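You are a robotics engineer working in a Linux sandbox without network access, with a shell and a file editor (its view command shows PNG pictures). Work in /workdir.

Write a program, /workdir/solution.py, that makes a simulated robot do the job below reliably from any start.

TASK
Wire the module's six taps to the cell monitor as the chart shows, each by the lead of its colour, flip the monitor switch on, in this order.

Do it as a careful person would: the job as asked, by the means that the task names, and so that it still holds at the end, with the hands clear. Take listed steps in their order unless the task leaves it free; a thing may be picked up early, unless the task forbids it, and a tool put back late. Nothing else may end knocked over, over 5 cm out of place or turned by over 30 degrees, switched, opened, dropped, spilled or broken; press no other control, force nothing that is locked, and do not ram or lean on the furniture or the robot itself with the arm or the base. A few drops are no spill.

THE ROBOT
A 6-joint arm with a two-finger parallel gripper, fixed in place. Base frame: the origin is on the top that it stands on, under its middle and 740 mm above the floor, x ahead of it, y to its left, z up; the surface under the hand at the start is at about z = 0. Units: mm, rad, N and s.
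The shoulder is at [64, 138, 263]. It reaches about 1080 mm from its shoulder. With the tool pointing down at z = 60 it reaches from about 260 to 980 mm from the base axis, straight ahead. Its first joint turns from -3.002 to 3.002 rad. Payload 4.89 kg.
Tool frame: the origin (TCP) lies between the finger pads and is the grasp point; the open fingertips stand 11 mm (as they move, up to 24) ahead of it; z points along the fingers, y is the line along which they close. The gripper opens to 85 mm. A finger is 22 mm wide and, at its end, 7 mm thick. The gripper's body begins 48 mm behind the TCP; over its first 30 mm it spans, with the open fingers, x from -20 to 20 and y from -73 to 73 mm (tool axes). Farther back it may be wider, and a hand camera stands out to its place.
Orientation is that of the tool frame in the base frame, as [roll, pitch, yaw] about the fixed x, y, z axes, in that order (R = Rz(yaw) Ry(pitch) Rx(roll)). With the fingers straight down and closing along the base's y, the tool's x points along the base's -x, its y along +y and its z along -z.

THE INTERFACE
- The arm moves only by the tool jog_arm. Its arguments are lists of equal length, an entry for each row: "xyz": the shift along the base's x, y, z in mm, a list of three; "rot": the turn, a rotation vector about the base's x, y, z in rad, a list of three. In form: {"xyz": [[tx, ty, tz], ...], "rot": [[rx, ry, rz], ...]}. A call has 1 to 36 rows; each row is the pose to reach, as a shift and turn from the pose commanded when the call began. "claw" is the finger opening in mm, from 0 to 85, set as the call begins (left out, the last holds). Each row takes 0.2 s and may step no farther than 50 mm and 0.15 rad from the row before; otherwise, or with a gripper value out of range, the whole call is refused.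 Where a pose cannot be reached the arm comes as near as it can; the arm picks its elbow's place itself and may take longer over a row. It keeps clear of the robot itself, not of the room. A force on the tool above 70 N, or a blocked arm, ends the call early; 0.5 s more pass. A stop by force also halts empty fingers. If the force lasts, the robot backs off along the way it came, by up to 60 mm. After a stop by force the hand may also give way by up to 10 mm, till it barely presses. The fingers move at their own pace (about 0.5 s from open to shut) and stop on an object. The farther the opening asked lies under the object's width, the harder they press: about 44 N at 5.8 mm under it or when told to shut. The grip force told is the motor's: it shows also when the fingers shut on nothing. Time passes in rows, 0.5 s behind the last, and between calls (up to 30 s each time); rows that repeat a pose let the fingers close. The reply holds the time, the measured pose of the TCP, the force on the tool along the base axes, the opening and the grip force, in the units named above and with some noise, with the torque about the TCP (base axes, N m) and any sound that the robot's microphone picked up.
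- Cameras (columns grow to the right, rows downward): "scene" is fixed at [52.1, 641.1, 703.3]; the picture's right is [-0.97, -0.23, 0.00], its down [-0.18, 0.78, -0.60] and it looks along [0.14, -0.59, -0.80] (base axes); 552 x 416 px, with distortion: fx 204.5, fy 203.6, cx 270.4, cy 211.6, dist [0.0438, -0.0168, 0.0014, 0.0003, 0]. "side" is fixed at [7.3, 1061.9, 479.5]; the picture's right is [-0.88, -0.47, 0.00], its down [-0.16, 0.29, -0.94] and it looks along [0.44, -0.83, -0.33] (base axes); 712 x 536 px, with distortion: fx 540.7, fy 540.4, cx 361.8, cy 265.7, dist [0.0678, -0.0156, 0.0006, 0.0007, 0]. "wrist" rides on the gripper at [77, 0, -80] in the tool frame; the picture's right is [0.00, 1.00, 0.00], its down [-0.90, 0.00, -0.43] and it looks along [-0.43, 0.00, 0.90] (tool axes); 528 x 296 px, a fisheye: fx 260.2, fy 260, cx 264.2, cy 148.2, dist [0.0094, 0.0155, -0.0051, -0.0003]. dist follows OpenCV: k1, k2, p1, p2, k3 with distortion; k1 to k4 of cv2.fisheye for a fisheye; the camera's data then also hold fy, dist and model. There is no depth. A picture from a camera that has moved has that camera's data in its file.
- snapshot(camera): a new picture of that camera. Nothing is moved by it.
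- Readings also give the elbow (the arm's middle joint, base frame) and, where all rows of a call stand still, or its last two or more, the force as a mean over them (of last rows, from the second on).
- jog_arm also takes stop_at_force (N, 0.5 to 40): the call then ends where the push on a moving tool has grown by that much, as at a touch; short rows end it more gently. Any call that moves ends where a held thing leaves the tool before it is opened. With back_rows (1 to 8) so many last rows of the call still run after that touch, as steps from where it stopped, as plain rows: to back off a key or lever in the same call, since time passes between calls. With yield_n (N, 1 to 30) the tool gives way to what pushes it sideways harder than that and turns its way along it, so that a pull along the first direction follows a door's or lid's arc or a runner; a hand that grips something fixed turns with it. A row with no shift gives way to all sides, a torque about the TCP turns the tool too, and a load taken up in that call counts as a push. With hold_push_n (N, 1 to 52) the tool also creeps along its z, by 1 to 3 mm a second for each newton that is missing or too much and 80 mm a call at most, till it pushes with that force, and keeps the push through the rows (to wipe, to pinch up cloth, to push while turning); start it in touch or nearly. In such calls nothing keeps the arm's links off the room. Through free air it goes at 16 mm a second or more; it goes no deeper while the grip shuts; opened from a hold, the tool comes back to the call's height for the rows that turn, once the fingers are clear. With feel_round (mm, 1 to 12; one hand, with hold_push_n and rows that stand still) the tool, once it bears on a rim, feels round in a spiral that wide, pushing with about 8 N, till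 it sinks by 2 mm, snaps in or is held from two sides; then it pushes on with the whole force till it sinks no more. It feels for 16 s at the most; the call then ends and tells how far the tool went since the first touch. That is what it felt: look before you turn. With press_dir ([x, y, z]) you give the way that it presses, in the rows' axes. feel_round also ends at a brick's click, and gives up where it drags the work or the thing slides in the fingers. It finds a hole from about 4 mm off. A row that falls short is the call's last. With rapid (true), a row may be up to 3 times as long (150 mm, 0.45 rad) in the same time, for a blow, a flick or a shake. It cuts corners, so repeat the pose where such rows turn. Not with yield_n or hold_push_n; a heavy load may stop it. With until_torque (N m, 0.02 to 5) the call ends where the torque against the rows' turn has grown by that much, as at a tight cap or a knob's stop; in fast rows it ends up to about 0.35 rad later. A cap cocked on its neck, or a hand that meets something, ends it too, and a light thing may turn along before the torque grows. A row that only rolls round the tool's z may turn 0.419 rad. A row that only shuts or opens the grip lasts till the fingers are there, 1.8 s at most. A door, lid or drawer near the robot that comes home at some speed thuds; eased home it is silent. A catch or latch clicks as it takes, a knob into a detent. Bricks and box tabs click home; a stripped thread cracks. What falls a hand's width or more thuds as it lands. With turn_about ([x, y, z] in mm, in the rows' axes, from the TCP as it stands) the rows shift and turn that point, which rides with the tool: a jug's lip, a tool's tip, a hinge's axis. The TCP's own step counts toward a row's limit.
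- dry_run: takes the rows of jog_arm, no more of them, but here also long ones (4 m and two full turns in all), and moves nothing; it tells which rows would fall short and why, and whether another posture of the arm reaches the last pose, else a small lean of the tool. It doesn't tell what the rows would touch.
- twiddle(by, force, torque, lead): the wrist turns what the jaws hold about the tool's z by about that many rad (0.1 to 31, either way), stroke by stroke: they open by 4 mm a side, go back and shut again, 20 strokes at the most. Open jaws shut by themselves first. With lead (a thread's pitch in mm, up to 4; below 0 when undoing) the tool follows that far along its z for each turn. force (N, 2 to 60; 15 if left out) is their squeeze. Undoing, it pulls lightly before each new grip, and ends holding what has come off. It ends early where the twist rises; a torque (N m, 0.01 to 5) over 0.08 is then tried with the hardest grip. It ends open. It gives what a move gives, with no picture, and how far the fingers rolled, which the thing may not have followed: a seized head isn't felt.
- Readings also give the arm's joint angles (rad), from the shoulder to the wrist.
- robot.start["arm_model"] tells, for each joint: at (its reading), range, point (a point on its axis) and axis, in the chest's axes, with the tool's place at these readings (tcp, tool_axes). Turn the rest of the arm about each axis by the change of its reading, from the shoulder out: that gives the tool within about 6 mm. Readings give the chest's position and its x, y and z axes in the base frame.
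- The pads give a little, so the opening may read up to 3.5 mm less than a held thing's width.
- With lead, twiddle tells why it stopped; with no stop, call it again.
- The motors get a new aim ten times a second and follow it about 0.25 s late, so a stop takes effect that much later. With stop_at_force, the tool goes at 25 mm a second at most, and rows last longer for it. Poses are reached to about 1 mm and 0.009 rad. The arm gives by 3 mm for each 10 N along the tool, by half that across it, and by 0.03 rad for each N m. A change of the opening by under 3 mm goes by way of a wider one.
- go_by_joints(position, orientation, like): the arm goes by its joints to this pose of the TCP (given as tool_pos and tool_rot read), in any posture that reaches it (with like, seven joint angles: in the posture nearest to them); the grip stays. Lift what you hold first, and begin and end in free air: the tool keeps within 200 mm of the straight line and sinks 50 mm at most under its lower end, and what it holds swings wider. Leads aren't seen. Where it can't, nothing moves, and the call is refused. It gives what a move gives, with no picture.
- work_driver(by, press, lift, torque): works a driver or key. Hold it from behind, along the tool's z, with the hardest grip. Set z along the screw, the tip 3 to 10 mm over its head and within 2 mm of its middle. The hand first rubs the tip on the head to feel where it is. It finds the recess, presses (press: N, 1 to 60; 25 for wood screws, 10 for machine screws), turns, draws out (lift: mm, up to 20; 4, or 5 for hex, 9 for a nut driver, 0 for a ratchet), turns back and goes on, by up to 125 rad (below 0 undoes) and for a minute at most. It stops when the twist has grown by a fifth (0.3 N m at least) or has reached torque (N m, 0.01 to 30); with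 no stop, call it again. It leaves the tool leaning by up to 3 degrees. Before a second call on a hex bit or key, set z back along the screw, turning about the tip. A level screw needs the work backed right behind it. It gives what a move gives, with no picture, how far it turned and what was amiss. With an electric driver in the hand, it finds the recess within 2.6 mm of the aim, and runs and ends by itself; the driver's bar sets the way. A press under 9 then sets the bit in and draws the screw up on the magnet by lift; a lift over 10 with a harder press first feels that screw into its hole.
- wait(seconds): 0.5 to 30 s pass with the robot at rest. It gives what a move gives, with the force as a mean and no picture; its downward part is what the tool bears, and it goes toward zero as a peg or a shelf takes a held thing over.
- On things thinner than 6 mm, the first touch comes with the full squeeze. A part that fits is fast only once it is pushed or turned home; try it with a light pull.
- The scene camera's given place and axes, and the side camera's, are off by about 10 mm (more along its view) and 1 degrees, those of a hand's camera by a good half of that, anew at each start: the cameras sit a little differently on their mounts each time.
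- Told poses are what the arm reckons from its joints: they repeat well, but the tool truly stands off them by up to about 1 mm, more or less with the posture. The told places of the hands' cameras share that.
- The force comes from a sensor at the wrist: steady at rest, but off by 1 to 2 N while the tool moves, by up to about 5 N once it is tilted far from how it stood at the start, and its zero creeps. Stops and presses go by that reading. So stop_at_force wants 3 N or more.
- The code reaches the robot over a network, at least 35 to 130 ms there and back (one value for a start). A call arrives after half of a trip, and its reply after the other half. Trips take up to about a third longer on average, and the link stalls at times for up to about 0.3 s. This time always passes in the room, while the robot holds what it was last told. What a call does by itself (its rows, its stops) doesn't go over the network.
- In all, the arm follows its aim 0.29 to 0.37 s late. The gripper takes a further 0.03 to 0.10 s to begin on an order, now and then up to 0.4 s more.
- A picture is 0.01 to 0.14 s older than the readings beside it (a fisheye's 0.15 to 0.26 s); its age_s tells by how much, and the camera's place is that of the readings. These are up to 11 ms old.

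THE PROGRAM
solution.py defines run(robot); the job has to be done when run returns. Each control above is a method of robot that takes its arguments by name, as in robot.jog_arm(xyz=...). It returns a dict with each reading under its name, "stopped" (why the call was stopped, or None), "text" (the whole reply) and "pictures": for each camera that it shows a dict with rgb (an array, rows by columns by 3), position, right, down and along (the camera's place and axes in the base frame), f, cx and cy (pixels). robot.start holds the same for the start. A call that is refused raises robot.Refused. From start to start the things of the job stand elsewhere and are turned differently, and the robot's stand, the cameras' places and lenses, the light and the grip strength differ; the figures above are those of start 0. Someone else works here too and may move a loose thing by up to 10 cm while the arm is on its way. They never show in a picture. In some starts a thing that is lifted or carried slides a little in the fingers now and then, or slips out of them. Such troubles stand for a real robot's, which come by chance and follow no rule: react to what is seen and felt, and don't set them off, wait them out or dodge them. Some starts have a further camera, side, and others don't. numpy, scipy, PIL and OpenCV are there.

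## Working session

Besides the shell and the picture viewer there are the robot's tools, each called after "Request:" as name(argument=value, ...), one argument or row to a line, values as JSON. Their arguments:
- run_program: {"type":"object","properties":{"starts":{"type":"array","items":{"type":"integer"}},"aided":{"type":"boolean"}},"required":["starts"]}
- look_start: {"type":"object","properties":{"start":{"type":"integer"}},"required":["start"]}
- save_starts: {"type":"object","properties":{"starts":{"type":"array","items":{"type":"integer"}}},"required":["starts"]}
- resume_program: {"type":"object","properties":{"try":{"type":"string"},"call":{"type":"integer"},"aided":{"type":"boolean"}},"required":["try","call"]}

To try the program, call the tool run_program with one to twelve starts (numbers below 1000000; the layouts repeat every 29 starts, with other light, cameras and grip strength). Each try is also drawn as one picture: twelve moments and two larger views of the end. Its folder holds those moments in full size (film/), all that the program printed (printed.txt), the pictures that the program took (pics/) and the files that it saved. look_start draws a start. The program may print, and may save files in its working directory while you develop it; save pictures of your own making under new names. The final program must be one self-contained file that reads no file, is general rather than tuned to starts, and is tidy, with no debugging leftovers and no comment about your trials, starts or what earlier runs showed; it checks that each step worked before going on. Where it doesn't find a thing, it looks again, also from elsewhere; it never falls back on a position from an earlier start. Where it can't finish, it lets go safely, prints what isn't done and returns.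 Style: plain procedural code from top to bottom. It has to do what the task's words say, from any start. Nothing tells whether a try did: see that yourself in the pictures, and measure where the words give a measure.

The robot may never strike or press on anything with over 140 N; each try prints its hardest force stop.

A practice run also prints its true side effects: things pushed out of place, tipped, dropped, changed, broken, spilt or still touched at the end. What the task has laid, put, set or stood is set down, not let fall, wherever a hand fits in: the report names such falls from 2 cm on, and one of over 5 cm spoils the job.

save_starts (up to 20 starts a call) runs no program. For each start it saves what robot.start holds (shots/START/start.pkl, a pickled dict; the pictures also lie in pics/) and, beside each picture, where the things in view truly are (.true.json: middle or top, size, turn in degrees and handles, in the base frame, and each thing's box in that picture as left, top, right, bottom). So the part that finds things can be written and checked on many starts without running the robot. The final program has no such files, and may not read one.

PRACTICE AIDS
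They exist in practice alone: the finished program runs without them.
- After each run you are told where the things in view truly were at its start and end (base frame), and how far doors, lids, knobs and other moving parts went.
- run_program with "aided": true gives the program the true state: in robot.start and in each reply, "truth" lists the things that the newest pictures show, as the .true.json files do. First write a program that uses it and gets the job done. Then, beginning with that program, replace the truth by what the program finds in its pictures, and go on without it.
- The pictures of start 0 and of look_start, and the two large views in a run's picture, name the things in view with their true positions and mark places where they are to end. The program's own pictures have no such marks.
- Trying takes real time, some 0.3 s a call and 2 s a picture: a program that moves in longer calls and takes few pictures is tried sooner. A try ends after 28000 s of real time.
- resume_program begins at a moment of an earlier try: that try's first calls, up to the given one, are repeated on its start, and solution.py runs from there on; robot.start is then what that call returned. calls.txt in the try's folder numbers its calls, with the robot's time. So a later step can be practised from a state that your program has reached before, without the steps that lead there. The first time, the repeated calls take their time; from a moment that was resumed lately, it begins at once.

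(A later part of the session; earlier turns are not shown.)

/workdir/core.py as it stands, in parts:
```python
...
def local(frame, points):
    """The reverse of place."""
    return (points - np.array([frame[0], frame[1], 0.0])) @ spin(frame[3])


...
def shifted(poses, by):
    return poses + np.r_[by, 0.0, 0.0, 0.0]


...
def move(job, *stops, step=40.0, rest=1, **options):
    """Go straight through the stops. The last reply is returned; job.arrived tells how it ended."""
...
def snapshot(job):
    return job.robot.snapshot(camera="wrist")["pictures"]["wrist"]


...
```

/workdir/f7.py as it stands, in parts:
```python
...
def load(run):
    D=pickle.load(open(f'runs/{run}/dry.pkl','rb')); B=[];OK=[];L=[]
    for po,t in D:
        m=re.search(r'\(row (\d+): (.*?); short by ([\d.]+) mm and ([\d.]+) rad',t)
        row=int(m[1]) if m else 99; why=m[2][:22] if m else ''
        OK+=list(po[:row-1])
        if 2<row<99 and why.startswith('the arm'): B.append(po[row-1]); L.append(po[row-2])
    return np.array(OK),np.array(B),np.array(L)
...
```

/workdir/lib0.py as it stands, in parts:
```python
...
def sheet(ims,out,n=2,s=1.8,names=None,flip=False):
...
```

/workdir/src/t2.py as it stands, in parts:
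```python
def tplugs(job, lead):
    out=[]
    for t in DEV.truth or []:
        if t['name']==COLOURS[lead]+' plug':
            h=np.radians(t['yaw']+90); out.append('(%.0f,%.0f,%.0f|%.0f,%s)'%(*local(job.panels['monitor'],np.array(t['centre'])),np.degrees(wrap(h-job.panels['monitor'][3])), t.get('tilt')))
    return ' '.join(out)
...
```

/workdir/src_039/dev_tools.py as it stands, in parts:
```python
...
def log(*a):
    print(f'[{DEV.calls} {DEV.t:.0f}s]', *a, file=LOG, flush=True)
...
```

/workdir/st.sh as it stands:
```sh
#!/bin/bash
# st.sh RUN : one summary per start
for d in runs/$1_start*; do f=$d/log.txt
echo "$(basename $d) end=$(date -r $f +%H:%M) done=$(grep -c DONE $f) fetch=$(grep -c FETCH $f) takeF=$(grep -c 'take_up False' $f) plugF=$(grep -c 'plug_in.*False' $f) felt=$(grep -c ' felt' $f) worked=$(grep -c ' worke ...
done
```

```bash
cd /workdir; ./st.sh 039; for d in runs/039_*; do echo $(basename $d); grep -h -e limit -e REGRIP -e UNTW -e follow -e contrast -e knob -e pull_out -e "heard" $d/log.txt | cut -c1-130; done
```

```text
039_start122 end=11:11 done=1 fetch=0 takeF=0 plugF=0 felt=2 worked=2 noroute=1 oor=0 
039_start124 end=11:17 done=1 fetch=4 takeF=3 plugF=0 felt=1 worked=1 noroute=2 oor=0 
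039_start125 end=11:16 done=1 fetch=3 takeF=3 plugF=0 felt=2 worked=4 noroute=1 oor=0 
039_start126 end=11:25 done=1 fetch=7 takeF=4 plugF=0 felt=2 worked=4 noroute=1 oor=0 
039_start127 end=11:13 done=1 fetch=5 takeF=3 plugF=0 felt=2 worked=5 noroute=0 oor=0 
039_start129 end=11:42 done=1 fetch=11 takeF=10 plugF=1 felt=4 worked=21 noroute=0 oor=0 
039_start130 end=11:16 done=1 fetch=3 takeF=2 plugF=0 felt=6 worked=9 noroute=1 oor=0 
039_start131 end=11:21 done=1 fetch=7 takeF=6 plugF=0 felt=1 worked=3 noroute=0 oor=0 
039_start132 end=11:21 done=1 fetch=4 takeF=3 plugF=0 felt=3 worked=5 noroute=0 oor=0 
039_start136 end=11:16 done=1 fetch=4 takeF=4 plugF=0 felt=2 worked=5 noroute=0 oor=0 
039_start141 end=11:15 done=1 fetch=1 takeF=0 plugF=0 felt=1 worked=2 noroute=1 oor=0 
039_start144 end=11:24 done=1 fetch=7 takeF=7 plugF=0 felt=1 worked=3 noroute=0 oor=0 
039_start122
[113 190s]     ['stopped in row 5: the force on the tool passed its limit at 70 N (the readings are from af']
[337 718s]  UNTWIST
[384 811s]    follow 0.8156735 [-7.37 -0.26  0.2   0.07] [-0.29 -0.16  0.01  0.07] False
[387 814s]    contrast [-0.5, -0.25, -1.0, -0.5, -0.75, -0.5]
[390 817s]    contrast [0.25, 0.0, -0.5, -0.5, -0.25, 0.25]
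[393 820s]    knob 36.0
[399 841s]     ['heard: click', 'stopped in row 27: the torque grew by the amount asked; the commanded pose is now the meas']
[399 841s]    turn [3.6 1.4 0.3] F [-0. -2.  1.] gap 12.5  -36.0 [-0.02, -0.21, 0.28] {'snap', 'heard', 'click'}
[404 847s]    knob -32.0
[404 847s] DONE {'snap', 'heard', 'click'}
039_start124
[261 462s]     ['stopped in row 5: the force on the tool passed its limit at 70 N (the readings are from af']
[468 928s]  UNTWIST
[512 997s]    follow 0.8069991 [-6.1   8.06 -0.    0.1 ] [-6.1   8.06  0.    0.1 ] False
[515 999s]    contrast [0.25, -0.75, -0.75, -0.5, -0.5, -0.75]
[518 1002s]    contrast [-0.25, -0.75, -0.75, -0.75, -0.5, -0.25]
[521 1005s]    knob 36.0
[527 1021s]     ['heard: click', 'stopped in row 27: the torque grew by the amount asked; the commanded pose is now the meas']
[527 1021s]    turn [5.9 1.3 0.3] F [-1.  0. -1.] gap 12.5  -35.0 [-0.02, 0.1, 0.25] {'heard', 'snap', 'click'}
[532 1026s]    knob -26.0
[532 1026s] DONE {'heard', 'snap', 'click'}
039_start125
[438 932s]  UNTWIST
[487 1027s]    follow 0.79309034 [-4.34 -6.92  0.15 -0.39] [ 0.08 -0.35  0.45  0.19] False
[490 1030s]    contrast [-0.25, -0.75, -0.25, -0.5, -0.75, -1.25]
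[493 1033s]    contrast [0.0, -0.25, -0.5, -0.25, -0.5, -0.25]
[496 1036s]    knob 38.0
[502 1053s]     ['heard: click', 'stopped in row 27: the torque grew by the amount asked; the commanded pose is now the meas']
[502 1053s]    turn [6.4 1.4 3.1] F [-1. -2. -1.] gap 12.7  -36.0 [-0.17, -0.02, 0.2] {'snap', 'heard', 'click'}
[507 1059s]    knob -26.0
[507 1059s] DONE {'snap', 'heard', 'click'}
039_start126
[570 1149s]  UNTWIST
[621 1231s]    follow 0.80766046 [-4.8  -3.13  0.12  1.4 ] [ 0.54 -0.86 -0.07  0.63] False
[624 1234s]    contrast [-0.25, -1.0, -0.75, -1.25, -1.0, -1.25]
[627 1237s]    contrast [0.5, -0.5, -0.5, -0.5, 0.25, -0.75]
[630 1240s]    knob 34.0
[636 1256s]     ['heard: click', 'stopped in row 27: the torque grew by the amount asked; the commanded pose is now the meas']
[636 1256s]    turn [ 4.5  1.  -0.9] F [-0. -1. -0.] gap 11.8  -35.0 [0.0, 0.07, 0.37] {'click', 'heard', 'snap'}
[641 1262s]    knob -29.999999999999996
[641 1262s] DONE {'click', 'heard', 'snap'}
039_start127
[468 971s]    follow 0.7417116 [-0.18 -2.91  0.78  0.15] [-0.16  0.17  0.63 -0.97] False
[471 974s]    contrast [-0.25, -1.0, -0.75, -1.25, -0.5, -1.5]
[474 976s]    contrast [0.25, 0.25, -0.5, 0.0, -0.25, -1.25]
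[477 980s]    knob 28.0
[483 996s]     ['heard: click', 'stopped in row 27: the torque grew by the amount asked; the commanded pose is now the meas']
[483 996s]    turn [ 4.7  1.4 -0.2] F [-0. -1.  0.] gap 12.4  -37.0 [-0.04, -0.02, 0.27] {'heard', 'click', 'snap'}
[488 1001s]    knob -42.0
[488 1001s] DONE {'heard', 'click', 'snap'}
039_start129
[735 1545s]    follow 0.75082374 [6.05 5.   0.64 0.28] [ 0.88 -0.03 -0.12 -0.97] False
[775 1637s]    follow 0.74779856 [6.05 5.   0.64 0.28] [ 1.09 -0.41  0.49 -0.92] False
[778 1639s]    contrast [inf, -1.5, -1.0, -1.25, -1.5, -1.75]
[781 1642s]    contrast [inf]
[784 1645s]    contrast [inf]
[787 1648s]    contrast [0.25, -0.25, 0.25, -0.25, -0.25, -1.75]
[792 1664s]  REGRIP ('monitor', 0) 0.0 True 11.5
[798 1673s]    knob 24.000000000000004
[804 1689s]     ['heard: click', 'stopped in row 27: the torque grew by the amount asked; the commanded pose is now the meas']
[804 1689s]    turn [ 6.2  0.4 -0.1] F [ 1. -1.  1.] gap 12.5  -37.0 [-0.13, 0.04, 0.22] {'snap', 'click', 'heard'}
[809 1695s]    knob -40.0
[809 1695s] DONE {'snap', 'click', 'heard'}
039_start130
[448 926s]  UNTWIST
[492 997s]    follow 0.7942575 [-0.09  2.58  0.21 -0.69] [ 0.09 -0.28 -0.03 -0.43] False
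[495 1000s]    contrast [0.25, -1.0, -0.5, -0.5, -0.5, -0.5]
[498 1003s]    contrast [-0.25, -0.5, -0.75, -0.25, -0.25, -0.5]
[501 1006s]    knob 32.0
[507 1022s]     ['heard: click', 'stopped in row 27: the torque grew by the amount asked; the commanded pose is now the meas']
[507 1022s]    turn [ 2.9  1.  -1.1] F [-0. -1.  0.] gap 12.1  -35.0 [-0.08, -0.04, 0.39] {'snap', 'click', 'heard'}
[512 1028s]    knob -36.0
[512 1028s] DONE {'snap', 'click', 'heard'}
039_start131
[552 1121s]  UNTWIST
[599 1195s]    follow 0.8138064 [ 0.3  -5.44  0.06 -0.47] [ 0.29  0.06  0.36 -0.44] False
[602 1197s]    contrast [-0.25, -0.75, -0.25, -0.5, -1.75, -1.0]
[605 1200s]    contrast [0.5, 0.25, 0.0, -0.5, 0.0, -0.25]
[608 1204s]    knob 32.0
[614 1220s]     ['heard: click']
[614 1220s]    turn [5.9 0.2 0.3] F [  1. -16.   1.] gap 12.7  -38.0 [-0.05, 0.35, 0.27] {'click', 'heard', 'snap'}
[619 1226s]    knob -36.0
[619 1226s] DONE {'click', 'heard', 'snap'}
039_start132
[483 1003s]  UNTWIST
[530 1084s]    follow 0.8200645 [-7.63  2.76  0.41 -0.22] [-0.23  0.09  0.27 -0.88] False
[533 1087s]    contrast [-2.75, -1.0, -0.75, -1.0, -0.75, -0.75]
[536 1090s]    contrast [0.0, -0.5, -1.0, -0.75, -1.5, -0.5]
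[539 1094s]    knob 28.0
[545 1110s]     ['heard: click', 'stopped in row 27: the torque grew by the amount asked; the commanded pose is now the meas']
[545 1110s]    turn [ 6.1 -0.4  0.3] F [ 1. -1.  3.] gap 11.9  -36.0 [0.0, 0.0, 0.24] {'heard', 'click', 'snap'}
[550 1116s]    knob -42.0
[550 1116s] DONE {'heard', 'click', 'snap'}
039_start136
[473 964s]  UNTWIST
[523 1047s]    follow 0.81353766 [-5.79  5.09  0.22 -0.09] [ 0.33  0.09  0.17 -0.1 ] False
[526 1049s]    contrast [0.0, -0.75, 0.0, 0.0, -0.5, -0.75]
[529 1052s]    contrast [-0.5, -0.25, -1.25, -0.5, -0.5, -0.25]
[532 1056s]    knob 34.0
[538 1072s]     ['heard: click', 'stopped in row 27: the torque grew by the amount asked; the commanded pose is now the meas']
[538 1072s]    turn [ 4.4  1.2 -0.4] F [-1.  0. -0.] gap 12.0  -35.0 [-0.02, 0.18, 0.28] {'snap', 'click', 'heard'}
[543 1077s]    knob -34.0
[543 1077s] DONE {'snap', 'click', 'heard'}
039_start141
[367 756s]  UNTWIST
[411 825s]    follow 0.82783055 [-0.14 -5.57  0.13 -0.55] [ 0.07  0.01 -0.16 -0.59] False
[414 827s]    contrast [0.0, -0.75, -0.75, -0.75, -0.25, -1.25]
[417 830s]    contrast [-0.25, -0.5, -0.5, -0.5, -0.5, -0.75]
[420 833s]    knob 32.0
[426 849s]     ['heard: click', 'stopped in row 27: the torque grew by the amount asked; the commanded pose is now the meas']
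[426 849s]    turn [ 6.4  0.7 -0.1] F [-0. -1.  0.] gap 12.1  -36.0 [-0.06, -0.1, 0.29] {'snap', 'click', 'heard'}
[431 854s]    knob -36.0
[431 854s] DONE {'snap', 'click', 'heard'}
039_start144
[585 1189s]  UNTWIST
[631 1263s]    follow 0.7854563 [-7.44 -1.54 -0.13  0.21] [-0.16 -0.28 -0.06  0.4 ] False
[634 1265s]    contrast [0.0, -1.5, -0.5, -0.25, -0.25, -1.25]
[637 1268s]    contrast [-0.25, -0.25, -0.25, -0.75, -0.5, -0.75]
[640 1272s]    knob 34.0
[646 1287s]     ['heard: click', 'stopped in row 27: the torque grew by the amount asked; the commanded pose is now the meas']
[646 1287s]    turn [ 4.6 -0.1 -0.5] F [-1. -2.  0.] gap 11.9  -35.0 [-0.09, -0.13, 0.32] {'click', 'heard', 'snap'}
[651 1293s]    knob -32.0
[651 1293s] DONE {'click', 'heard', 'snap'}
```

```bash
cd /workdir; for s in 125 136 144; do echo == $s; grep -B4 -A1 -e "take_up False" runs/039_start$s/log.txt | grep -e hover -e ground -e take_up -e set_down| cut -c1-130; done; for s in 122 124; do echo == $s; grep -B7 -A5 limit runs/039_start$s/log.txt | cut -c1-130; done
```

```text
== 125
[54 82s]  hover ([-128.6, 431.7, -76.3], 0.8, 'd', 19, 'ypr', [-12.0, 12.0, 0.0], 'cost', 15.1, '', '')
[56 88s]    ground 14.6 7.6
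[57 89s]    ground 13.9 7.6
[58 90s]  take_up False gap 26.5
[117 212s]  hover ([55.8, 426.6, -92.8], 0.8, 'd', 22, 'ypr', [0.0, 0.0, 0.0], 'cost', 4.1, '', '')
[119 216s]    ground 16.7 9.5
[120 217s]    ground 16.6 9.5
[121 219s]  take_up False gap 20.4
[198 371s]  hover ([-16.2, 428.5, -92.8], 0.91, 'd', 22, 'ypr', [0.0, 0.0, 0.0], 'cost', 2.2, '', '')
[200 376s]    ground 15.8 9.2
[201 377s]    ground 15.3 9.2
[202 378s]  take_up False gap 20.4
== 136
[76 119s]  hover ([63.9, 419.8, -89.3], 0.82, 'd', 22, 'ypr', [0.0, 0.0, 0.0], 'cost', 5.3, '', '')
[78 124s]    ground 16.2 7.8
[79 125s]    ground 15.8 7.8
[80 126s]  take_up False gap 20.4
[133 234s]  hover ([-92.7, 430.0, 69.5], 0.76, 'd', 26, 'ypr', [0.0, -2.0, 0.0], 'cost', 9.5, '', '')
[135 238s]    ground 18.2 7.8
[136 239s]    ground 17.8 7.8
[137 240s]  take_up False gap 20.0
[317 597s]  hover ([-79.4, -162.2, 88.7], 0.91, 'd', 22, 'ypr', [0.0, -4.0, 8.0], 'cost', 6.1, '', '')
[319 602s]    ground 13.9 8.2
[320 603s]    ground 13.5 8.2
[321 604s]  take_up False gap 20.0
[381 756s]  hover ([-43.8, 522.5, 61.6], 0.89, 'd', 22, 'ypr', [0.0, 3.0, 0.0], 'cost', 3.6, '', '')
[383 761s]    ground 17.3 8.8
[384 762s]    ground 17.0 8.8
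[385 763s]  take_up False gap 20.0
== 144
[60 98s]  hover ([-131.5, 439.0, -78.4], 0.84, 'd', 22, 'ypr', [-0.0, 3.0, 0.0], 'cost', 3.2, '', '')
[62 102s]    ground 16.0 7.3
[63 103s]    ground 16.0 7.3
[64 104s]  take_up False gap 20.1
[121 216s]  hover ([54.0, 435.5, -91.4], 0.82, 'd', 22, 'ypr', [0.0, 0.0, 0.0], 'cost', 4.1, '', '')
[123 220s]    ground 16.6 8.5
[124 221s]    ground 15.8 8.5
[125 223s]  take_up False gap 20.1
[179 331s]  hover ([-113.9, 463.9, 73.5], 0.79, 'd', 24, 'ypr', [-0.0, 0.0, 0.0], 'cost', 16.3, '', '')
[181 336s]    ground 16.8 9.2
[182 337s]    ground 16.1 9.2
[183 338s]  take_up False gap 19.7
[238 443s]  hover ([-18.2, 436.7, -92.1], 0.91, 'd', 22, 'ypr', [0.0, 0.0, 0.0], 'cost', 2.2, '', '')
[240 447s]    ground 16.7 8.3
[241 448s]    ground 15.8 8.3
[242 450s]  take_up False gap 19.7
[299 554s]  hover ([-90.1, 430.3, -14.3], 0.82, 'd', 22, 'ypr', [0.0, 0.0, 0.0], 'cost', 17.2, '', '')
[301 560s]    ground 7.8 -3.4
[302 561s]  take_up False gap 20.1
[427 818s]  hover ([-85.0, -163.7, 87.6], 0.9, 'd', 24, 'ypr', [-0.0, -4.0, 8.0], 'cost', 8.1, '', '')
[429 823s]    ground 13.2 8.6
[430 824s]    ground 12.3 8.6
[431 826s]  take_up False gap 20.1
[492 981s]  hover ([-61.4, 515.5, 64.4], 0.89, 'd', 22, 'ypr', [0.0, 3.0, 0.0], 'cost', 3.5, '', '')
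[494 986s]    ground 13.8 9.8
[495 987s]    ground 12.5 9.8
[496 988s]  take_up False gap 20.1
== 122
[96 157s] search brown [([55.4, 419.5, -32.4], 0.82)] truth 
[100 162s]  hover ([55.3, 419.8, -33.1], 0.82, 'd', 22, 'ypr', [0.0, 0.0, 0.0], 'cost', 17.0, '', '')
[102 168s]    ground 7.5 8.1
[106 175s]  take_up True gap 11.5
[106 175s]    drawn [ 36.86 431.68  60.42] -0.0912519182859865
[111 185s]    before [-19.7   0.5   0.2] F [ 0. -0.  0.] gap 11.5 
[112 188s]    pushed [-0.5  0.1 -0.3] F [ 6. -1. -4.] gap 11.2 
[113 190s]     ['stopped in row 5: the force on the tool passed its limit at 70 N (the readings are from af']
[113 190s]    home 0.2
[115 193s]  plug_in ('monitor', 1) True roll -26
[118 198s] search red [([-29.6, 408.8, -89.7], 0.92), ([10.2, 408.9, -89.1], 0.91)] truth 
[122 204s]  hover ([9.8, 408.6, -89.1], 0.91, 'd', 22, 'ypr', [0.0, 0.0, 0.0], 'cost', 2.2, '', '')
[124 210s]    ground 7.6 9.3
== 124
[243 429s] search red [([-85.5, 469.5, -1.3], 0.93)] truth 
[247 435s]  hover ([-85.6, 469.4, -1.3], 0.91, 'd', 19, 'ypr', [12.0, 0.0, 0.0], 'cost', 19.6, '', '')
[249 440s]    ground 7.7 7.7
[254 448s]  take_up True gap 11.2
[254 448s]    drawn [-103.98  469.81   61.22] -0.06791296299069714
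[259 457s]    before [-18.5  -0.3  -0.2] F [ 1.  0. -1.] gap 11.2 
[260 460s]    pushed [-0.2 -0.5 -0.5] F [ 3. -4. -8.] gap 11.2 
[261 462s]     ['stopped in row 5: the force on the tool passed its limit at 70 N (the readings are from af']
[261 462s]    home 1.9
[263 466s]  plug_in ('monitor', 2) True roll -34
[269 476s] search orange [([-27.2, -160.7, 90.3], 0.93), ([13.1, -160.9, 89.8], 0.92)] truth 
[280 494s]  hover ([12.2, -160.6, 89.8], 0.92, 'd', 22, 'ypr', [0.0, 3.0, 0.0], 'cost', 2.5, '', 'FLIP')
[282 500s]    ground 7.8 10.3
```

```bash
cd /workdir; diff src_033/p7_handle.py src/p7_handle.py | head -40; diff src_033/p2_move.py src/p2_move.py; diff src_033/p6_plan.py src/p6_plan.py;  diff src_033/p1_head.py src/p1_head.py; grep -A14 -E "^ *238[ .:]" runs/039_start144/calls.txt | cut -c1-260 | head -20; grep -A14 "^\[238" runs/039_start144/log.txt | cut -c1-150
```

```text
64c64,65
<                            anchor=others[0][:3] - (BODY + CONE) * unit(others[0][3]))
---
>                            anchor=others[0][:3] - (BODY + CONE) * unit(others[0][3]),
>                            reach=CABLE_REACH - max(grasp.depth - BODY - CONE, 0))
90c91
<         move(job, pose_on(ground), step=3.0, rest=2)
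---
>         move(job, pose_on(ground), step=3.0, rest=2, stop_at_force=SNAG)
115c116
<         if travel(job, backed(pose, 30), then=[pose], hold=hold):
---
>         if travel(job, backed(pose, 30), then=[pose], hold=hold, stop_at_force=SNAG):
128c129
<         if travel(job, pose, hold=hold, stop_at_force=12.0) or not job.arrived:
---
>         if travel(job, pose, hold=hold, stop_at_force=SNAG) or not job.arrived:
146c147,156
< def draw_out(job, hold, seat):
---
> def bearings_past(job, hold, socket):
>     """Headings from a lead's seated plug past the socket of its held one that are clear of the stand, best first."""
>     home = socket_frame(job, socket)
>     across = np.sign((home[:3] - hold.anchor) @ unit(home[3] + np.pi / 2))
>     bearings = home[3] + across * np.radians(90 + np.array([16, 12, 20, 8, 24, 28, 32, 36, 40]))
>     cable = np.r_[hold.anchor[:2], STAND[4]] + np.linspace(0, CABLE_REACH, 40)[:, None, None] * unit(bearings)
>     return bearings[distance(cable, [solid(STAND)]).min(0) > 15]
> 
> 
> def draw_out(job, hold, socket):
148,155c158,162
<     across = np.sign((seat[:3] - hold.anchor) @ unit(seat[3] + np.pi / 2))
<     slant, height, roll = grid(np.radians(np.arange(8, 41, 4)), [95.0, 115.0], np.radians([0, -15, 15, -30, 30]))
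<     spans = CABLE_REACH * unit(seat[3] + across * (np.pi / 2 + slant))
<     cable = np.r_[hold.anchor[:2], STAND[4]] + np.linspace(0, 1, 40)[:, None, None] * spans
<     poses = np.c_[cable[-1, :, :2], height, np.tile(seat[3:5], (len(roll), 1)), roll]
<     good = (slack(job, poses) > 4) & (distance(cable, [solid(STAND)]).min(0) > 15)
<     for pose in poses[good][np.argsort((abs(slant - 0.25) + abs(roll) + height / 100)[good])][:3]:
<         if travel(job, pose, hold=hold):
---
76c76
<     tether = max(CABLE_REACH, *np.linalg.norm(ends[:, :3] - anchor, axis=1) + 20) if hold else np.inf
---
>     tether = max(hold.reach, *np.linalg.norm(ends[:, :3] - anchor, axis=1) + 20) if hold else np.inf
112c112
<     near = np.flatnonzero(np.linalg.norm(fronts - hold.anchor, axis=1) < CABLE_REACH)
---
>     near = np.flatnonzero(np.linalg.norm(fronts - hold.depth * unit(heading) - hold.anchor, axis=1) < hold.reach)
39a40
> SNAG, PUSH = 8.0, 19.0
106a108,112
> 
> 
> def carried(frame, old, new):
>     """A frame or pose that has gone along with another frame from old to new."""
>     return np.r_[place(new, *local(old, frame[:3])), frame[3] + new[3] - old[3], frame[4:]]
238 442.8 s snapshot
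239 445.0 s jog_arm
240 447.0 s jog_arm
241 448.4 s jog_arm
242 449.5 s jog_arm
243 449.6 s dry_run
244 451.8 s jog_arm
245 451.9 s snapshot
246 453.9 s dry_run
247 458.6 s jog_arm
248 462.6 s jog_arm
249 462.7 s snapshot
250 464.9 s dry_run
251 468.4 s jog_arm
252 469.5 s jog_arm
[238 443s]  hover ([-18.2, 436.7, -92.1], 0.91, 'd', 22, 'ypr', [0.0, 0.0, 0.0], 'cost', 2.2, '', '')
[240 447s]    ground 16.7 8.3
[241 448s]    ground 15.8 8.3
[242 450s]  take_up False gap 19.7
[245 452s] search red [([-17.5, 436.3, -91.9], 0.92), ([-57.5, 437.4, -91.5], 0.92)] truth 
[251 468s]  hover ([-58.6, 437.4, -91.4], 0.9, 'd', 52, 'ypr', [179.0, 0.0, 0.0], 'cost', 5.6, 'FETCH', '')
[253 472s]    ground 7.8 13.5
[258 480s]  take_up True gap 3.1
[265 498s]  set_down [-88.6 438.1  -2.4]
[269 507s] search red [([-13.4, 435.8, -77.2], 0.92), ([-88.7, 431.6, -14.4], 0.91)] truth 
[273 512s]  hover ([-13.4, 435.7, -77.3], 0.92, 'd', 22, 'ypr', [-0.0, 0.0, 0.0], 'cost', 1.9, '', '')
[275 517s]    ground 7.7 8.0
[280 525s]  take_up True gap 11.2
[285 533s]    before [-18.3   0.2   0.2] F [-0. -0.  0.] gap 11.6 
[286 536s]    pushed [ 0.5 -0.5 -0.8] F [-1. -0.  0.] gap 11.2 
```

```bash
cd /workdir; for b in 032 033 039; do echo $b; cat runs/${b}_*/log.txt | grep -E "   ground" | awk '{print int($4)}' | sort -n | uniq -c | awk '{printf "%s:%s ", $2,$1}'; echo; done; cat e1.py | head -40
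```

```text
032
0:7 3:2 6:5 7:94 8:35 10:1 12:1 17:2 
033
0:3 7:101 8:39 9:1 10:2 11:1 12:1 13:2 14:3 15:2 18:2 
039
0:23 3:2 6:1 7:152 8:42 10:7 11:7 12:7 13:10 14:12 15:17 16:21 17:8 18:1 
import pickle,core,sys
from core import *
from lib0 import sheet
np.set_printoptions(suppress=True,precision=1,linewidth=200)
def jobof(s): return SimpleNamespace(panels=s['panels'],seated=s['seated'],landing=None,fumbled=False,loose=[],grounds=[],opening=s['opening'],flipped=s.get('flipped',False),mount=s['mount'],pose=s['pose'])
if __name__=='__main__':
  S0=pickle.load(open('runs/016_start0/shots.pkl','rb')); S1=pickle.load(open('runs/016_start1/shots.pkl','rb'))
  a=[s for s in S0 if s['call'] in (226,232)]; b=[s for s in S1 if s['call'] in (258,203,197,198,199)]
  for s in a+b: print(s['call'],s['pose'][:3],np.degrees(s['pose'][3:]),s['opening'])
  sheet([s['pic']['rgb'] for s in a+b][:4],'v.png',s=1.3)
  s=a[1]; job=jobof(s); mon=job.panels['monitor']
  print([(p.lead,local(mon,p.frame[:3]),p.match) for p in find_plugs(job,s['pic'],place(mon,-121.,-162.,14.))])
  for s in (a[0],b[-1]):
    job=jobof(s); mon=job.panels['monitor']
    P=find_plugs(job,s['pic'],place(mon,-121.,-162.,14.)); job.loose=P; p=[p for p in P if p.lead==4][0]
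    G=grasps(job,p,('module',4)); print(p.frame,len(G))
    for g in G[:24:3]: print('  ',g.cost.round(1),g.depth,np.degrees(g.pose[3:]-[p.frame[3],0,0]),slack(np.array([g.pose,backed(g.pose,70)])))
```

```bash
cd /workdir; cat > g5.py <<'E'
from e1 import *
ims=[]
for run,calls in (('039_start144',(238,245)),('039_start125',(117,198))):
    S=pickle.load(open(f'runs/{run}/shots.pkl','rb'))
    for s in S:
        if s['call'] in calls: ims.append(s['pic']['rgb']); print(s['call'],s['pose'],s['opening'])
sheet(ims,'v.png',s=1.3)
E
python g5.py
cat > x12.py <<'E'
def test(job):
    r=job.reading; log(r['text'][:600])
    p=job.pose.copy()
    for k in range(3):
        r=move(job, shifted(job.pose,[0,0,-20]), step=2.0, stop_at_force=4.0); log(r['text'][:700])
    snapshot(job)
    r=job.robot.wait(seconds=1); log(r['text'][:400])
E
python mkres.py 039_start125 55 x12.py
```

```text
238 [589.3 130.3 103.2  -2.4   0.    0. ] 20.0
245 [561.5 107.  180.2  -1.8   0.    0. ] 20.0
117 [636.2  69.4 103.2  -2.4   0.    0. ] 20.0
198 [587.1 122.2 103.2  -2.4   0.    0. ] 20.0
```

View /workdir/v.png

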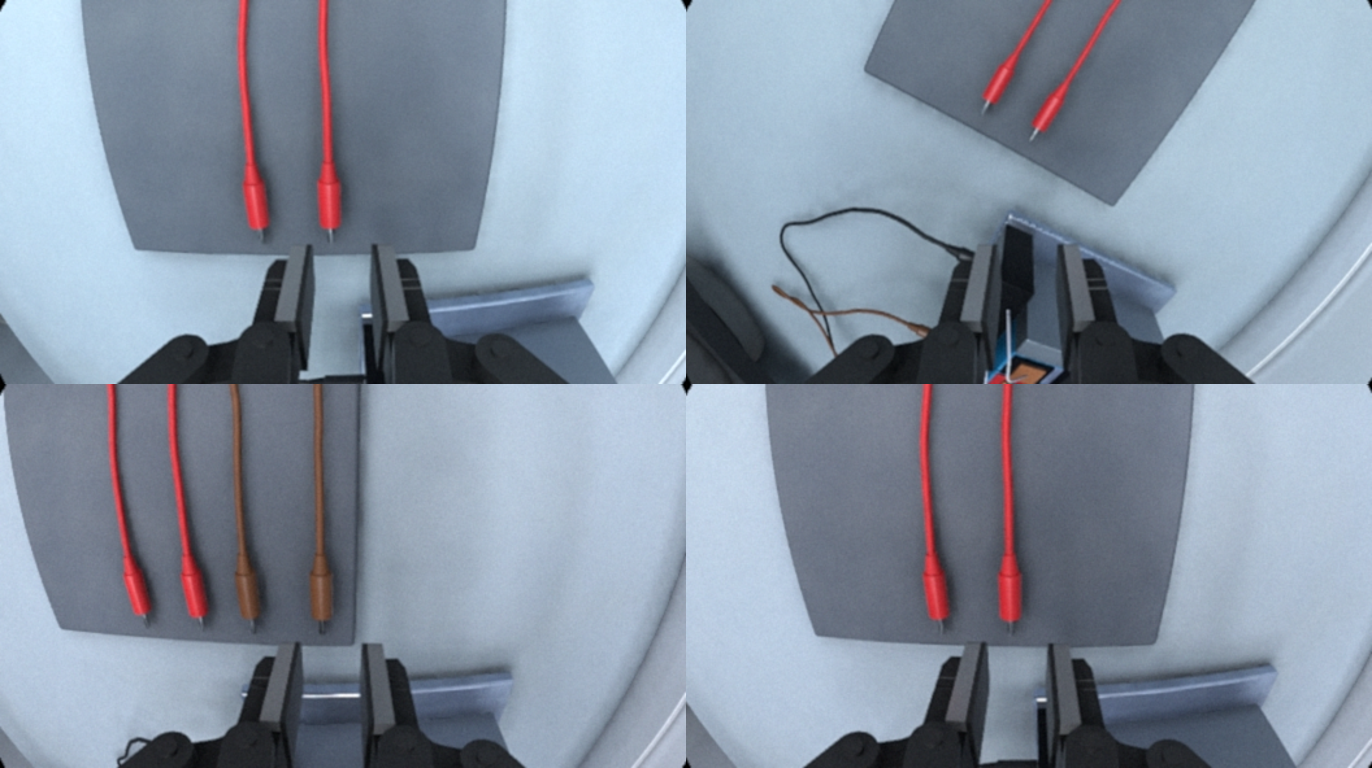

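Request:
resume_program(
  try="039_start125",
  call=55,
)

```text
start 125: the program ran to its end; ended at 92 s after 5 calls; force stops 0; side effects: sl black lead a is still touched; picture: runs/040_start125/film.png
truly, at the start (base frame, mm): black lead middle [617.0, 277.0, 10.0]; black plug middle [502.0, 198.0, 14.0], turned 133.0 degrees; black plug middle [529.0, 169.0, 14.0], turned 133.0 degrees; brown lead middle [714.0, 171.0, 10.0]; brown plug middle [600.0, 93.0, 14.0], turned 133.0 degrees; brown plug middle [627.0, 63.0, 14.0], turned 133.0 degrees; red lead middle [666.0, 224.0, 10.0]; red plug middle [551.0, 145.0, 14.0], turned 133.0 degrees; red plug middle [578.0, 116.0, 14.0], turned 133.0 degrees; orange lead middle [36.0, -405.0, 10.0]; orange plug middle [119.0, -294.0, 14.0], turned -45.0 degrees; orange plug middle [147.0, -322.0, 14.0], turned -45.0 degrees; yellow lead middle [-15.0, -354.0, 10.0]; yellow plug middle [68.0, -243.0, 14.0], turned -45.0 degrees; yellow plug middle [96.0, -272.0, 14.0], turned -45.0 degrees; green lead middle [87.0, -456.0, 10.0]
truly, at the end (base frame, mm): black lead middle [566.0, 175.0, 20.0]; black plug middle [497.0, 199.0, 14.0], turned 145.0 degrees; black plug middle [504.0, 40.0, 50.0], turned -135.0 degrees; brown lead middle [714.0, 171.0, 10.0]; brown plug middle [600.0, 93.0, 14.0], turned 133.0 degrees; brown plug middle [627.0, 63.0, 14.0], turned 133.0 degrees; red lead middle [666.0, 224.0, 10.0]; red plug middle [551.0, 145.0, 14.0], turned 133.0 degrees; red plug middle [578.0, 116.0, 14.0], turned 133.0 degrees; orange lead middle [36.0, -405.0, 10.0]; orange plug middle [119.0, -294.0, 14.0], turned -45.0 degrees; orange plug middle [147.0, -322.0, 14.0],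 turned -45.0 degrees; yellow lead middle [-15.0, -354.0, 10.0]; yellow plug middle [68.0, -243.0, 14.0], turned -45.0 degrees; yellow plug middle [96.0, -272.0, 14.0], turned -45.0 degrees; green lead middle [87.0, -456.0, 10.0]
```

```bash
cd /workdir; cat runs/040_start125/log.txt | grep -v -e "^joint" -e "^chest" -e "^elbow" -e "^$" | cut -c1-330
```

```text
[55 0s] time_s: 85.0
tool_pos: [516.6, 209.2, 51.4]
tool_rot: [3.135, 0.228, 0.801]
contact_force: [0.5, 0.2, 0.6]
ft_torque: [0.0, 0.06, 0.0]
finger_gap: 26.5
finger_force: 0.1
[56 87s] time_s: 87.3
tool_pos: [516.9, 209.4, 40.2]
tool_rot: [3.135, 0.227, 0.801]
contact_force: [-0.3, 0.8, 1.6]
ft_torque: [-0.07, -0.02, 0.03]
finger_gap: 26.5
finger_force: 0.2
stopped in row 8: the force on the tool changed by as much as was asked; the commanded pose now lies on the row's line, as far along as the tool got
[57 89s] time_s: 88.6
tool_pos: [516.9, 209.3, 39.9]
tool_rot: [3.135, 0.227, 0.8]
contact_force: [-0.4, 1.0, 1.3]
ft_torque: [-0.01, -0.05, -0.02]
finger_gap: 26.5
finger_force: 0.5
stopped in row 3: the force on the tool changed by as much as was asked; the commanded pose now lies on the row's line, as far along as the tool got
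[58 90s] time_s: 89.9
tool_pos: [516.4, 209.7, 39.3]
tool_rot: [3.135, 0.228, 0.801]
contact_force: [-0.8, 0.8, 1.6]
ft_torque: [-0.02, -0.05, 0.02]
finger_gap: 26.5
finger_force: 0.4
stopped in row 3: the force on the tool changed by as much as was asked; the commanded pose now lies on the row's line, as far along as the tool got
[60 92s] time_s: 91.6
tool_pos: [517.2, 208.6, 39.6]
tool_rot: [3.135, 0.227, 0.801]
contact_force: [-0.3, 1.4, 1.3]
mean force: [-0.46, 1.17, 1.31]
ft_torque: [-0.09, -0.01, 0.01]
finger_gap: 26.5
finger_force: 0.0
```

```bash
cd /workdir; for f in p3_see p4_fixture p5_plugs; do diff src_033/$f.py src/$f.py | head -30; done; for s in runs/039_*; do echo $(basename $s) $(grep "   ground" $s/log.txt | awk '{printf "%d ", $4}'); done
cat > x12.py <<'E'
def test(job):
    r=job.reading; log(r['tool_pos'], r['contact_force'])
    DEV.tag='a'; snapshot(job); log(tplugs(job,1), 'tcp', local(job.panels['monitor'],job.pose[:3]))
    for k in range(2):
        r=move(job, shifted(job.pose,[0,0,-25]), step=2.0, stop_at_force=4.0); log(r['tool_pos'], r['contact_force'], r['ft_torque'], r['stopped'][:30])
    snapshot(job); log(tplugs(job,1), 'tcp', local(job.panels['monitor'],job.pose[:3]))
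    r=move(job, shifted(job.pose,[0,0,-12]), step=2.0, stop_at_force=8.0); log(r['tool_pos'], r['contact_force'], r['ft_torque'], r['stopped'][:30])
    snapshot(job); log(tplugs(job,1), 'tcp', local(job.panels['monitor'],job.pose[:3]))
E
python mkres.py 039_start125 118 x12.py
```

```text
107,108c107,108
< def measure_sockets(job):
<     """Look at both panels from several sides; tell whether their sockets were found and agree."""
---
> def measure_sockets(job, names):
>     """Look at these panels from several sides; tell whether their sockets were found and agree."""
113c113
<     for name, y, z, turn, roll in views:
---
>     for name, y, z, turn, roll in [view for view in views if view[0] in names]:
127c127
<     return len(agreeing) >= 5 and all(agreeing.count(name) >= 2 for name in job.panels)
---
>     return len(agreeing) > 2 * len(names) and all(agreeing.count(name) >= 2 for name in names)
141c141
<             if measure_sockets(job):
---
>             if measure_sockets(job, list(job.panels)):
144a145,160
> 
> 
> def follow_sockets(job):
>     """Find the monitor anew. If it was shifted, so were the module, which is on the same plate, and the plugs."""
>     panels, mount = job.panels, job.mount
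>     old = new = panels["monitor"]
>     if set_wrist(job, False) and go_to_view(job, place(old, 60.0, MODULE_Y / 2, MONITOR_TOP), old[3], 340):
>         score, rough = find_tops(snapshot(job))
>         job.panels = {name: carried(panel, old, rough) for name, panel in panels.items()}
>         if score > 0.6 and measure_sockets(job, ["monitor"]):
>             if np.linalg.norm((job.panels["monitor"] - old) * [1, 1, 0, 100]) > 2.5:
039_start122 7 14 7 7 7 7 7 7 7 7 7 7 7 0
039_start124 7 8 16 14 8 0 7 16 14 8 7 16 12 7 7 7 7 10 7 7 7 8 7 0
039_start125 7 14 13 7 0 16 16 7 7 7 15 15 7 7 7 7 7 7 7 7 7 0
039_start126 7 7 16 15 7 7 7 16 15 7 7 0 0 0 7 7 14 13 7 7 15 14 7 7 7 7 7 0
039_start127 7 7 7 7 7 7 14 12 7 7 7 3 3 7 7 7 7 12 7 7 7 7
039_start129 7 7 12 7 7 7 7 14 14 7 11 11 7 7 7 7 7 10 10 7 10 10 7 10 10 7 11 11 7 7 11 11 7 7 7 7 14 6 16 16 7 7 7 7
039_start130 8 8 8 8 15 8 8 7 8 14 12 8 7 16 15 8 7 7 8 8 0
039_start131 8 8 17 15 8 8 8 17 16 0 0 17 16 8 8 8 8 8 8 13 13 8 8 17 17 8 8 8 8 16 15 8 8 8 8 0
039_start132 7 15 14 7 0 7 7 8 16 15 7 7 7 8 13 13 8 7 7 7 8 7 0
039_start136 7 8 16 15 7 7 18 17 0 0 7 15 7 8 7 13 13 7 7 17 17 7 7 15 7 7 0
039_start141 7 7 7 7 7 7 7 7 11 7 7 7 7 7 0
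039_start144 7 16 16 7 0 16 15 7 7 16 16 0 0 16 15 7 7 7 7 7 7 7 13 12 7 7 13 12 7 7 15 7 7 0
```

Request:
resume_program(
  try="039_start125",
  call=118,
  aided=true,
)

```text
start 125: the program ran to its end; ended at 218 s after 6 calls; force stops 0; side effects: sl brown lead b is still touched; picture: runs/041_start125/film.png
truly, at the start (base frame, mm): black lead middle [617.0, 277.0, 10.0]; black plug middle [502.0, 198.0, 14.0], turned 133.0 degrees; black plug middle [529.0, 169.0, 14.0], turned 133.0 degrees; brown lead middle [714.0, 171.0, 10.0]; brown plug middle [600.0, 93.0, 14.0], turned 133.0 degrees; brown plug middle [627.0, 63.0, 14.0], turned 133.0 degrees; red lead middle [666.0, 224.0, 10.0]; red plug middle [551.0, 145.0, 14.0], turned 133.0 degrees; red plug middle [578.0, 116.0, 14.0], turned 133.0 degrees; orange lead middle [36.0, -405.0, 10.0]; orange plug middle [119.0, -294.0, 14.0], turned -45.0 degrees; orange plug middle [147.0, -322.0, 14.0], turned -45.0 degrees; yellow lead middle [-15.0, -354.0, 10.0]; yellow plug middle [68.0, -243.0, 14.0], turned -45.0 degrees; yellow plug middle [96.0, -272.0, 14.0], turned -45.0 degrees; green lead middle [87.0, -456.0, 10.0]
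truly, at the end (base frame, mm): black lead middle [329.0, 27.0, 24.0]; black plug middle [327.0, -136.0, 50.0], turned -135.0 degrees; black plug middle [504.0, 40.0, 50.0], turned -135.0 degrees; brown lead middle [714.0, 171.0, 10.0]; brown plug middle [600.0, 93.0, 14.0], turned 133.0 degrees; brown plug middle [628.0, 63.0, 14.0], turned 134.0 degrees; red lead middle [666.0, 224.0, 10.0]; red plug middle [551.0, 145.0, 14.0], turned 133.0 degrees; red plug middle [578.0, 116.0, 14.0], turned 133.0 degrees; orange lead middle [36.0, -405.0, 10.0]; orange plug middle [119.0, -294.0, 14.0], turned -45.0 degrees; orange plug middle [147.0, -322.0, 14.0], turned -45.0 degrees; yellow lead middle [-15.0, -354.0, 10.0]; yellow plug middle [68.0, -243.0, 14.0], turned -45.0 degrees; yellow plug middle [96.0, -272.0, 14.0], turned -45.0 degrees; green lead middle [87.0, -456.0, 10.0]
```

```bash
cd /workdir; cat runs/041_start125/log.txt | cut -c1-230; cat > g5.py <<'E'
from e1 import *
S=pickle.load(open('runs/041_start125/shots.pkl','rb'))
for s in S: print(s['pose'],np.degrees(s['pose'][3:]),s['mount'][:3],np.degrees(s['mount'][3:]))
sheet([s['pic']['rgb'][60:,140:400] for s in S],'v.png',s=2.4)
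import glob
for d in sorted(glob.glob('runs/03[239]_*')):
    s=pickle.load(open(d+'/shots.pkl','rb'))[10]; print(d[5:],s['mount'][:3],np.degrees(s['mount'][3:]).round(2))
E
python g5.py
```

```text
[118 0s] [646.9, 68.7, 50.1] [-0.4, 0.6, 0.6]
[119 0s] (15,440,14|-91,90) (55,438,14|-91,90) tcp [ 65.01 456.7   50.1 ]
[120 215s] [646.8, 68.5, 42.2] [-0.7, 1.0, 0.9] [-0.04, -0.1, 0.01] stopped in row 7: the force on
[121 216s] [646.8, 68.6, 42.1] [-0.6, 1.2, 0.9] [-0.11, -0.05, -0.01] stopped in row 3: the force on
[122 216s] (15,440,14|-91,90) (55,438,14|-91,90) tcp [ 65.01 456.56  42.1 ]
[123 218s] [646.6, 68.9, 41.7] [-0.6, 2.0, 2.2] [-0.2, 0.0, 0.0] stopped in row 4: the force on
[124 218s] (15,440,14|-91,90) (56,439,14|-90,90) tcp [ 64.66 456.63  41.7 ]
[646.9  68.7  50.1  -2.4   0.    0. ] [-138.2    1.2    0.5] [ 5.7 -4.3 11.3] [ 0.5 -0.1 -0.4]
[646.8  68.6  42.1  -2.4   0.    0. ] [-138.2    1.2    0.5] [ 5.7 -4.3 11.3] [ 0.5 -0.1 -0.4]
[646.6  68.9  41.7  -2.4   0.    0. ] [-138.2    1.2    0.4] [ 5.7 -4.3 11.3] [ 0.5 -0.1 -0.4]
032_start30 [-0.6  2.1  0.3] [-0.5  0.8 -0.1]
032_start58 [-3.4  0.5  0.4] [-0.7 -0.1 -0.3]
032_start61 [ -0.7   4.9 -17.6] [-0.2  0.1  0.2]
032_start62 [ 1.6  6.4 -1.2] [0.1 0.1 0.7]
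032_start65 [-5.1  1.1 -2.7] [-0.1  0.1  0. ]
032_start66 [-5.6 -6.6 -6.1] [-0.4  0.7 -0.3]
032_start72 [-0.8  7.5 -8.3] [0.3 0.1 0.4]
032_start74 [ 6.7  2.1 -8.7] [ 0.1 -0.7 -0.1]
032_start75 [-3.6  2.3 -0.1] [-0.7  0.7 -0.4]
032_start76 [ 1.4 -3.2  1.5] [-0.3  0.2 -0.4]
033_start101 [ 0.7  8.8 10.3] [-0.  -0.1 -0.1]
033_start104 [  1.1  -3.4 -14.7] [ 0.  -0.   0.3]
033_start112 [-3.4 -2.1  6.7] [-0.1  0.2  0. ]
033_start114 [-2.8 -1.   2. ] [-0.  -0.3 -0. ]
033_start89 [ 2.7 -3.9  5. ] [ 0.3 -0.2  0.1]
033_start92 [ 4.3 -1.  -9.5] [ 0.2  0.6 -0.2]
033_start93 [3.1 1.4 6.7] [-0.5  0.1 -0.6]
033_start96 [ 0.6 -4.6 13.5] [-1.1  0.4 -0.5]
033_start97 [ 0.7 -5.2 -1.7] [-0.1  0.8 -0.2]
033_start98 [-7.  -3.9 -4.2] [ 0.1 -0.1 -0.4]
039_start122 [-0.   3.5 -5.7] [-0.3  0.7  0.3]
039_start124 [3.2 3.9 0.9] [-0.8 -0.7  0.4]
039_start125 [ 5.7 -4.3 11.3] [ 0.5 -0.1 -0.4]
039_start126 [ 2.6  2.2 -3.4] [-0.3 -0.2  0.8]
039_start127 [-3.   3.   7.8] [ 0.3  0.1 -0.8]
039_start129 [ -5.5  -0.4 -14.7] [ 0.1  0.4 -0.7]
039_start130 [ 1.4  1.4 -1.3] [-0.1 -0.2 -0.3]
039_start131 [ 0.5 -2.  -1.1] [ 0.3  0.4 -0.5]
039_start132 [-4.7  3.2  9. ] [-0.4  0.5  0. ]
039_start136 [-4.3  4.   6.9] [-0.2  0.2  0. ]
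039_start141 [ 5.2 -2.9 -9.9] [-0.2  0.1 -0.1]
039_start144 [ 1.3 -1.1 10.4] [-0.3 -0.1  0.5]
```

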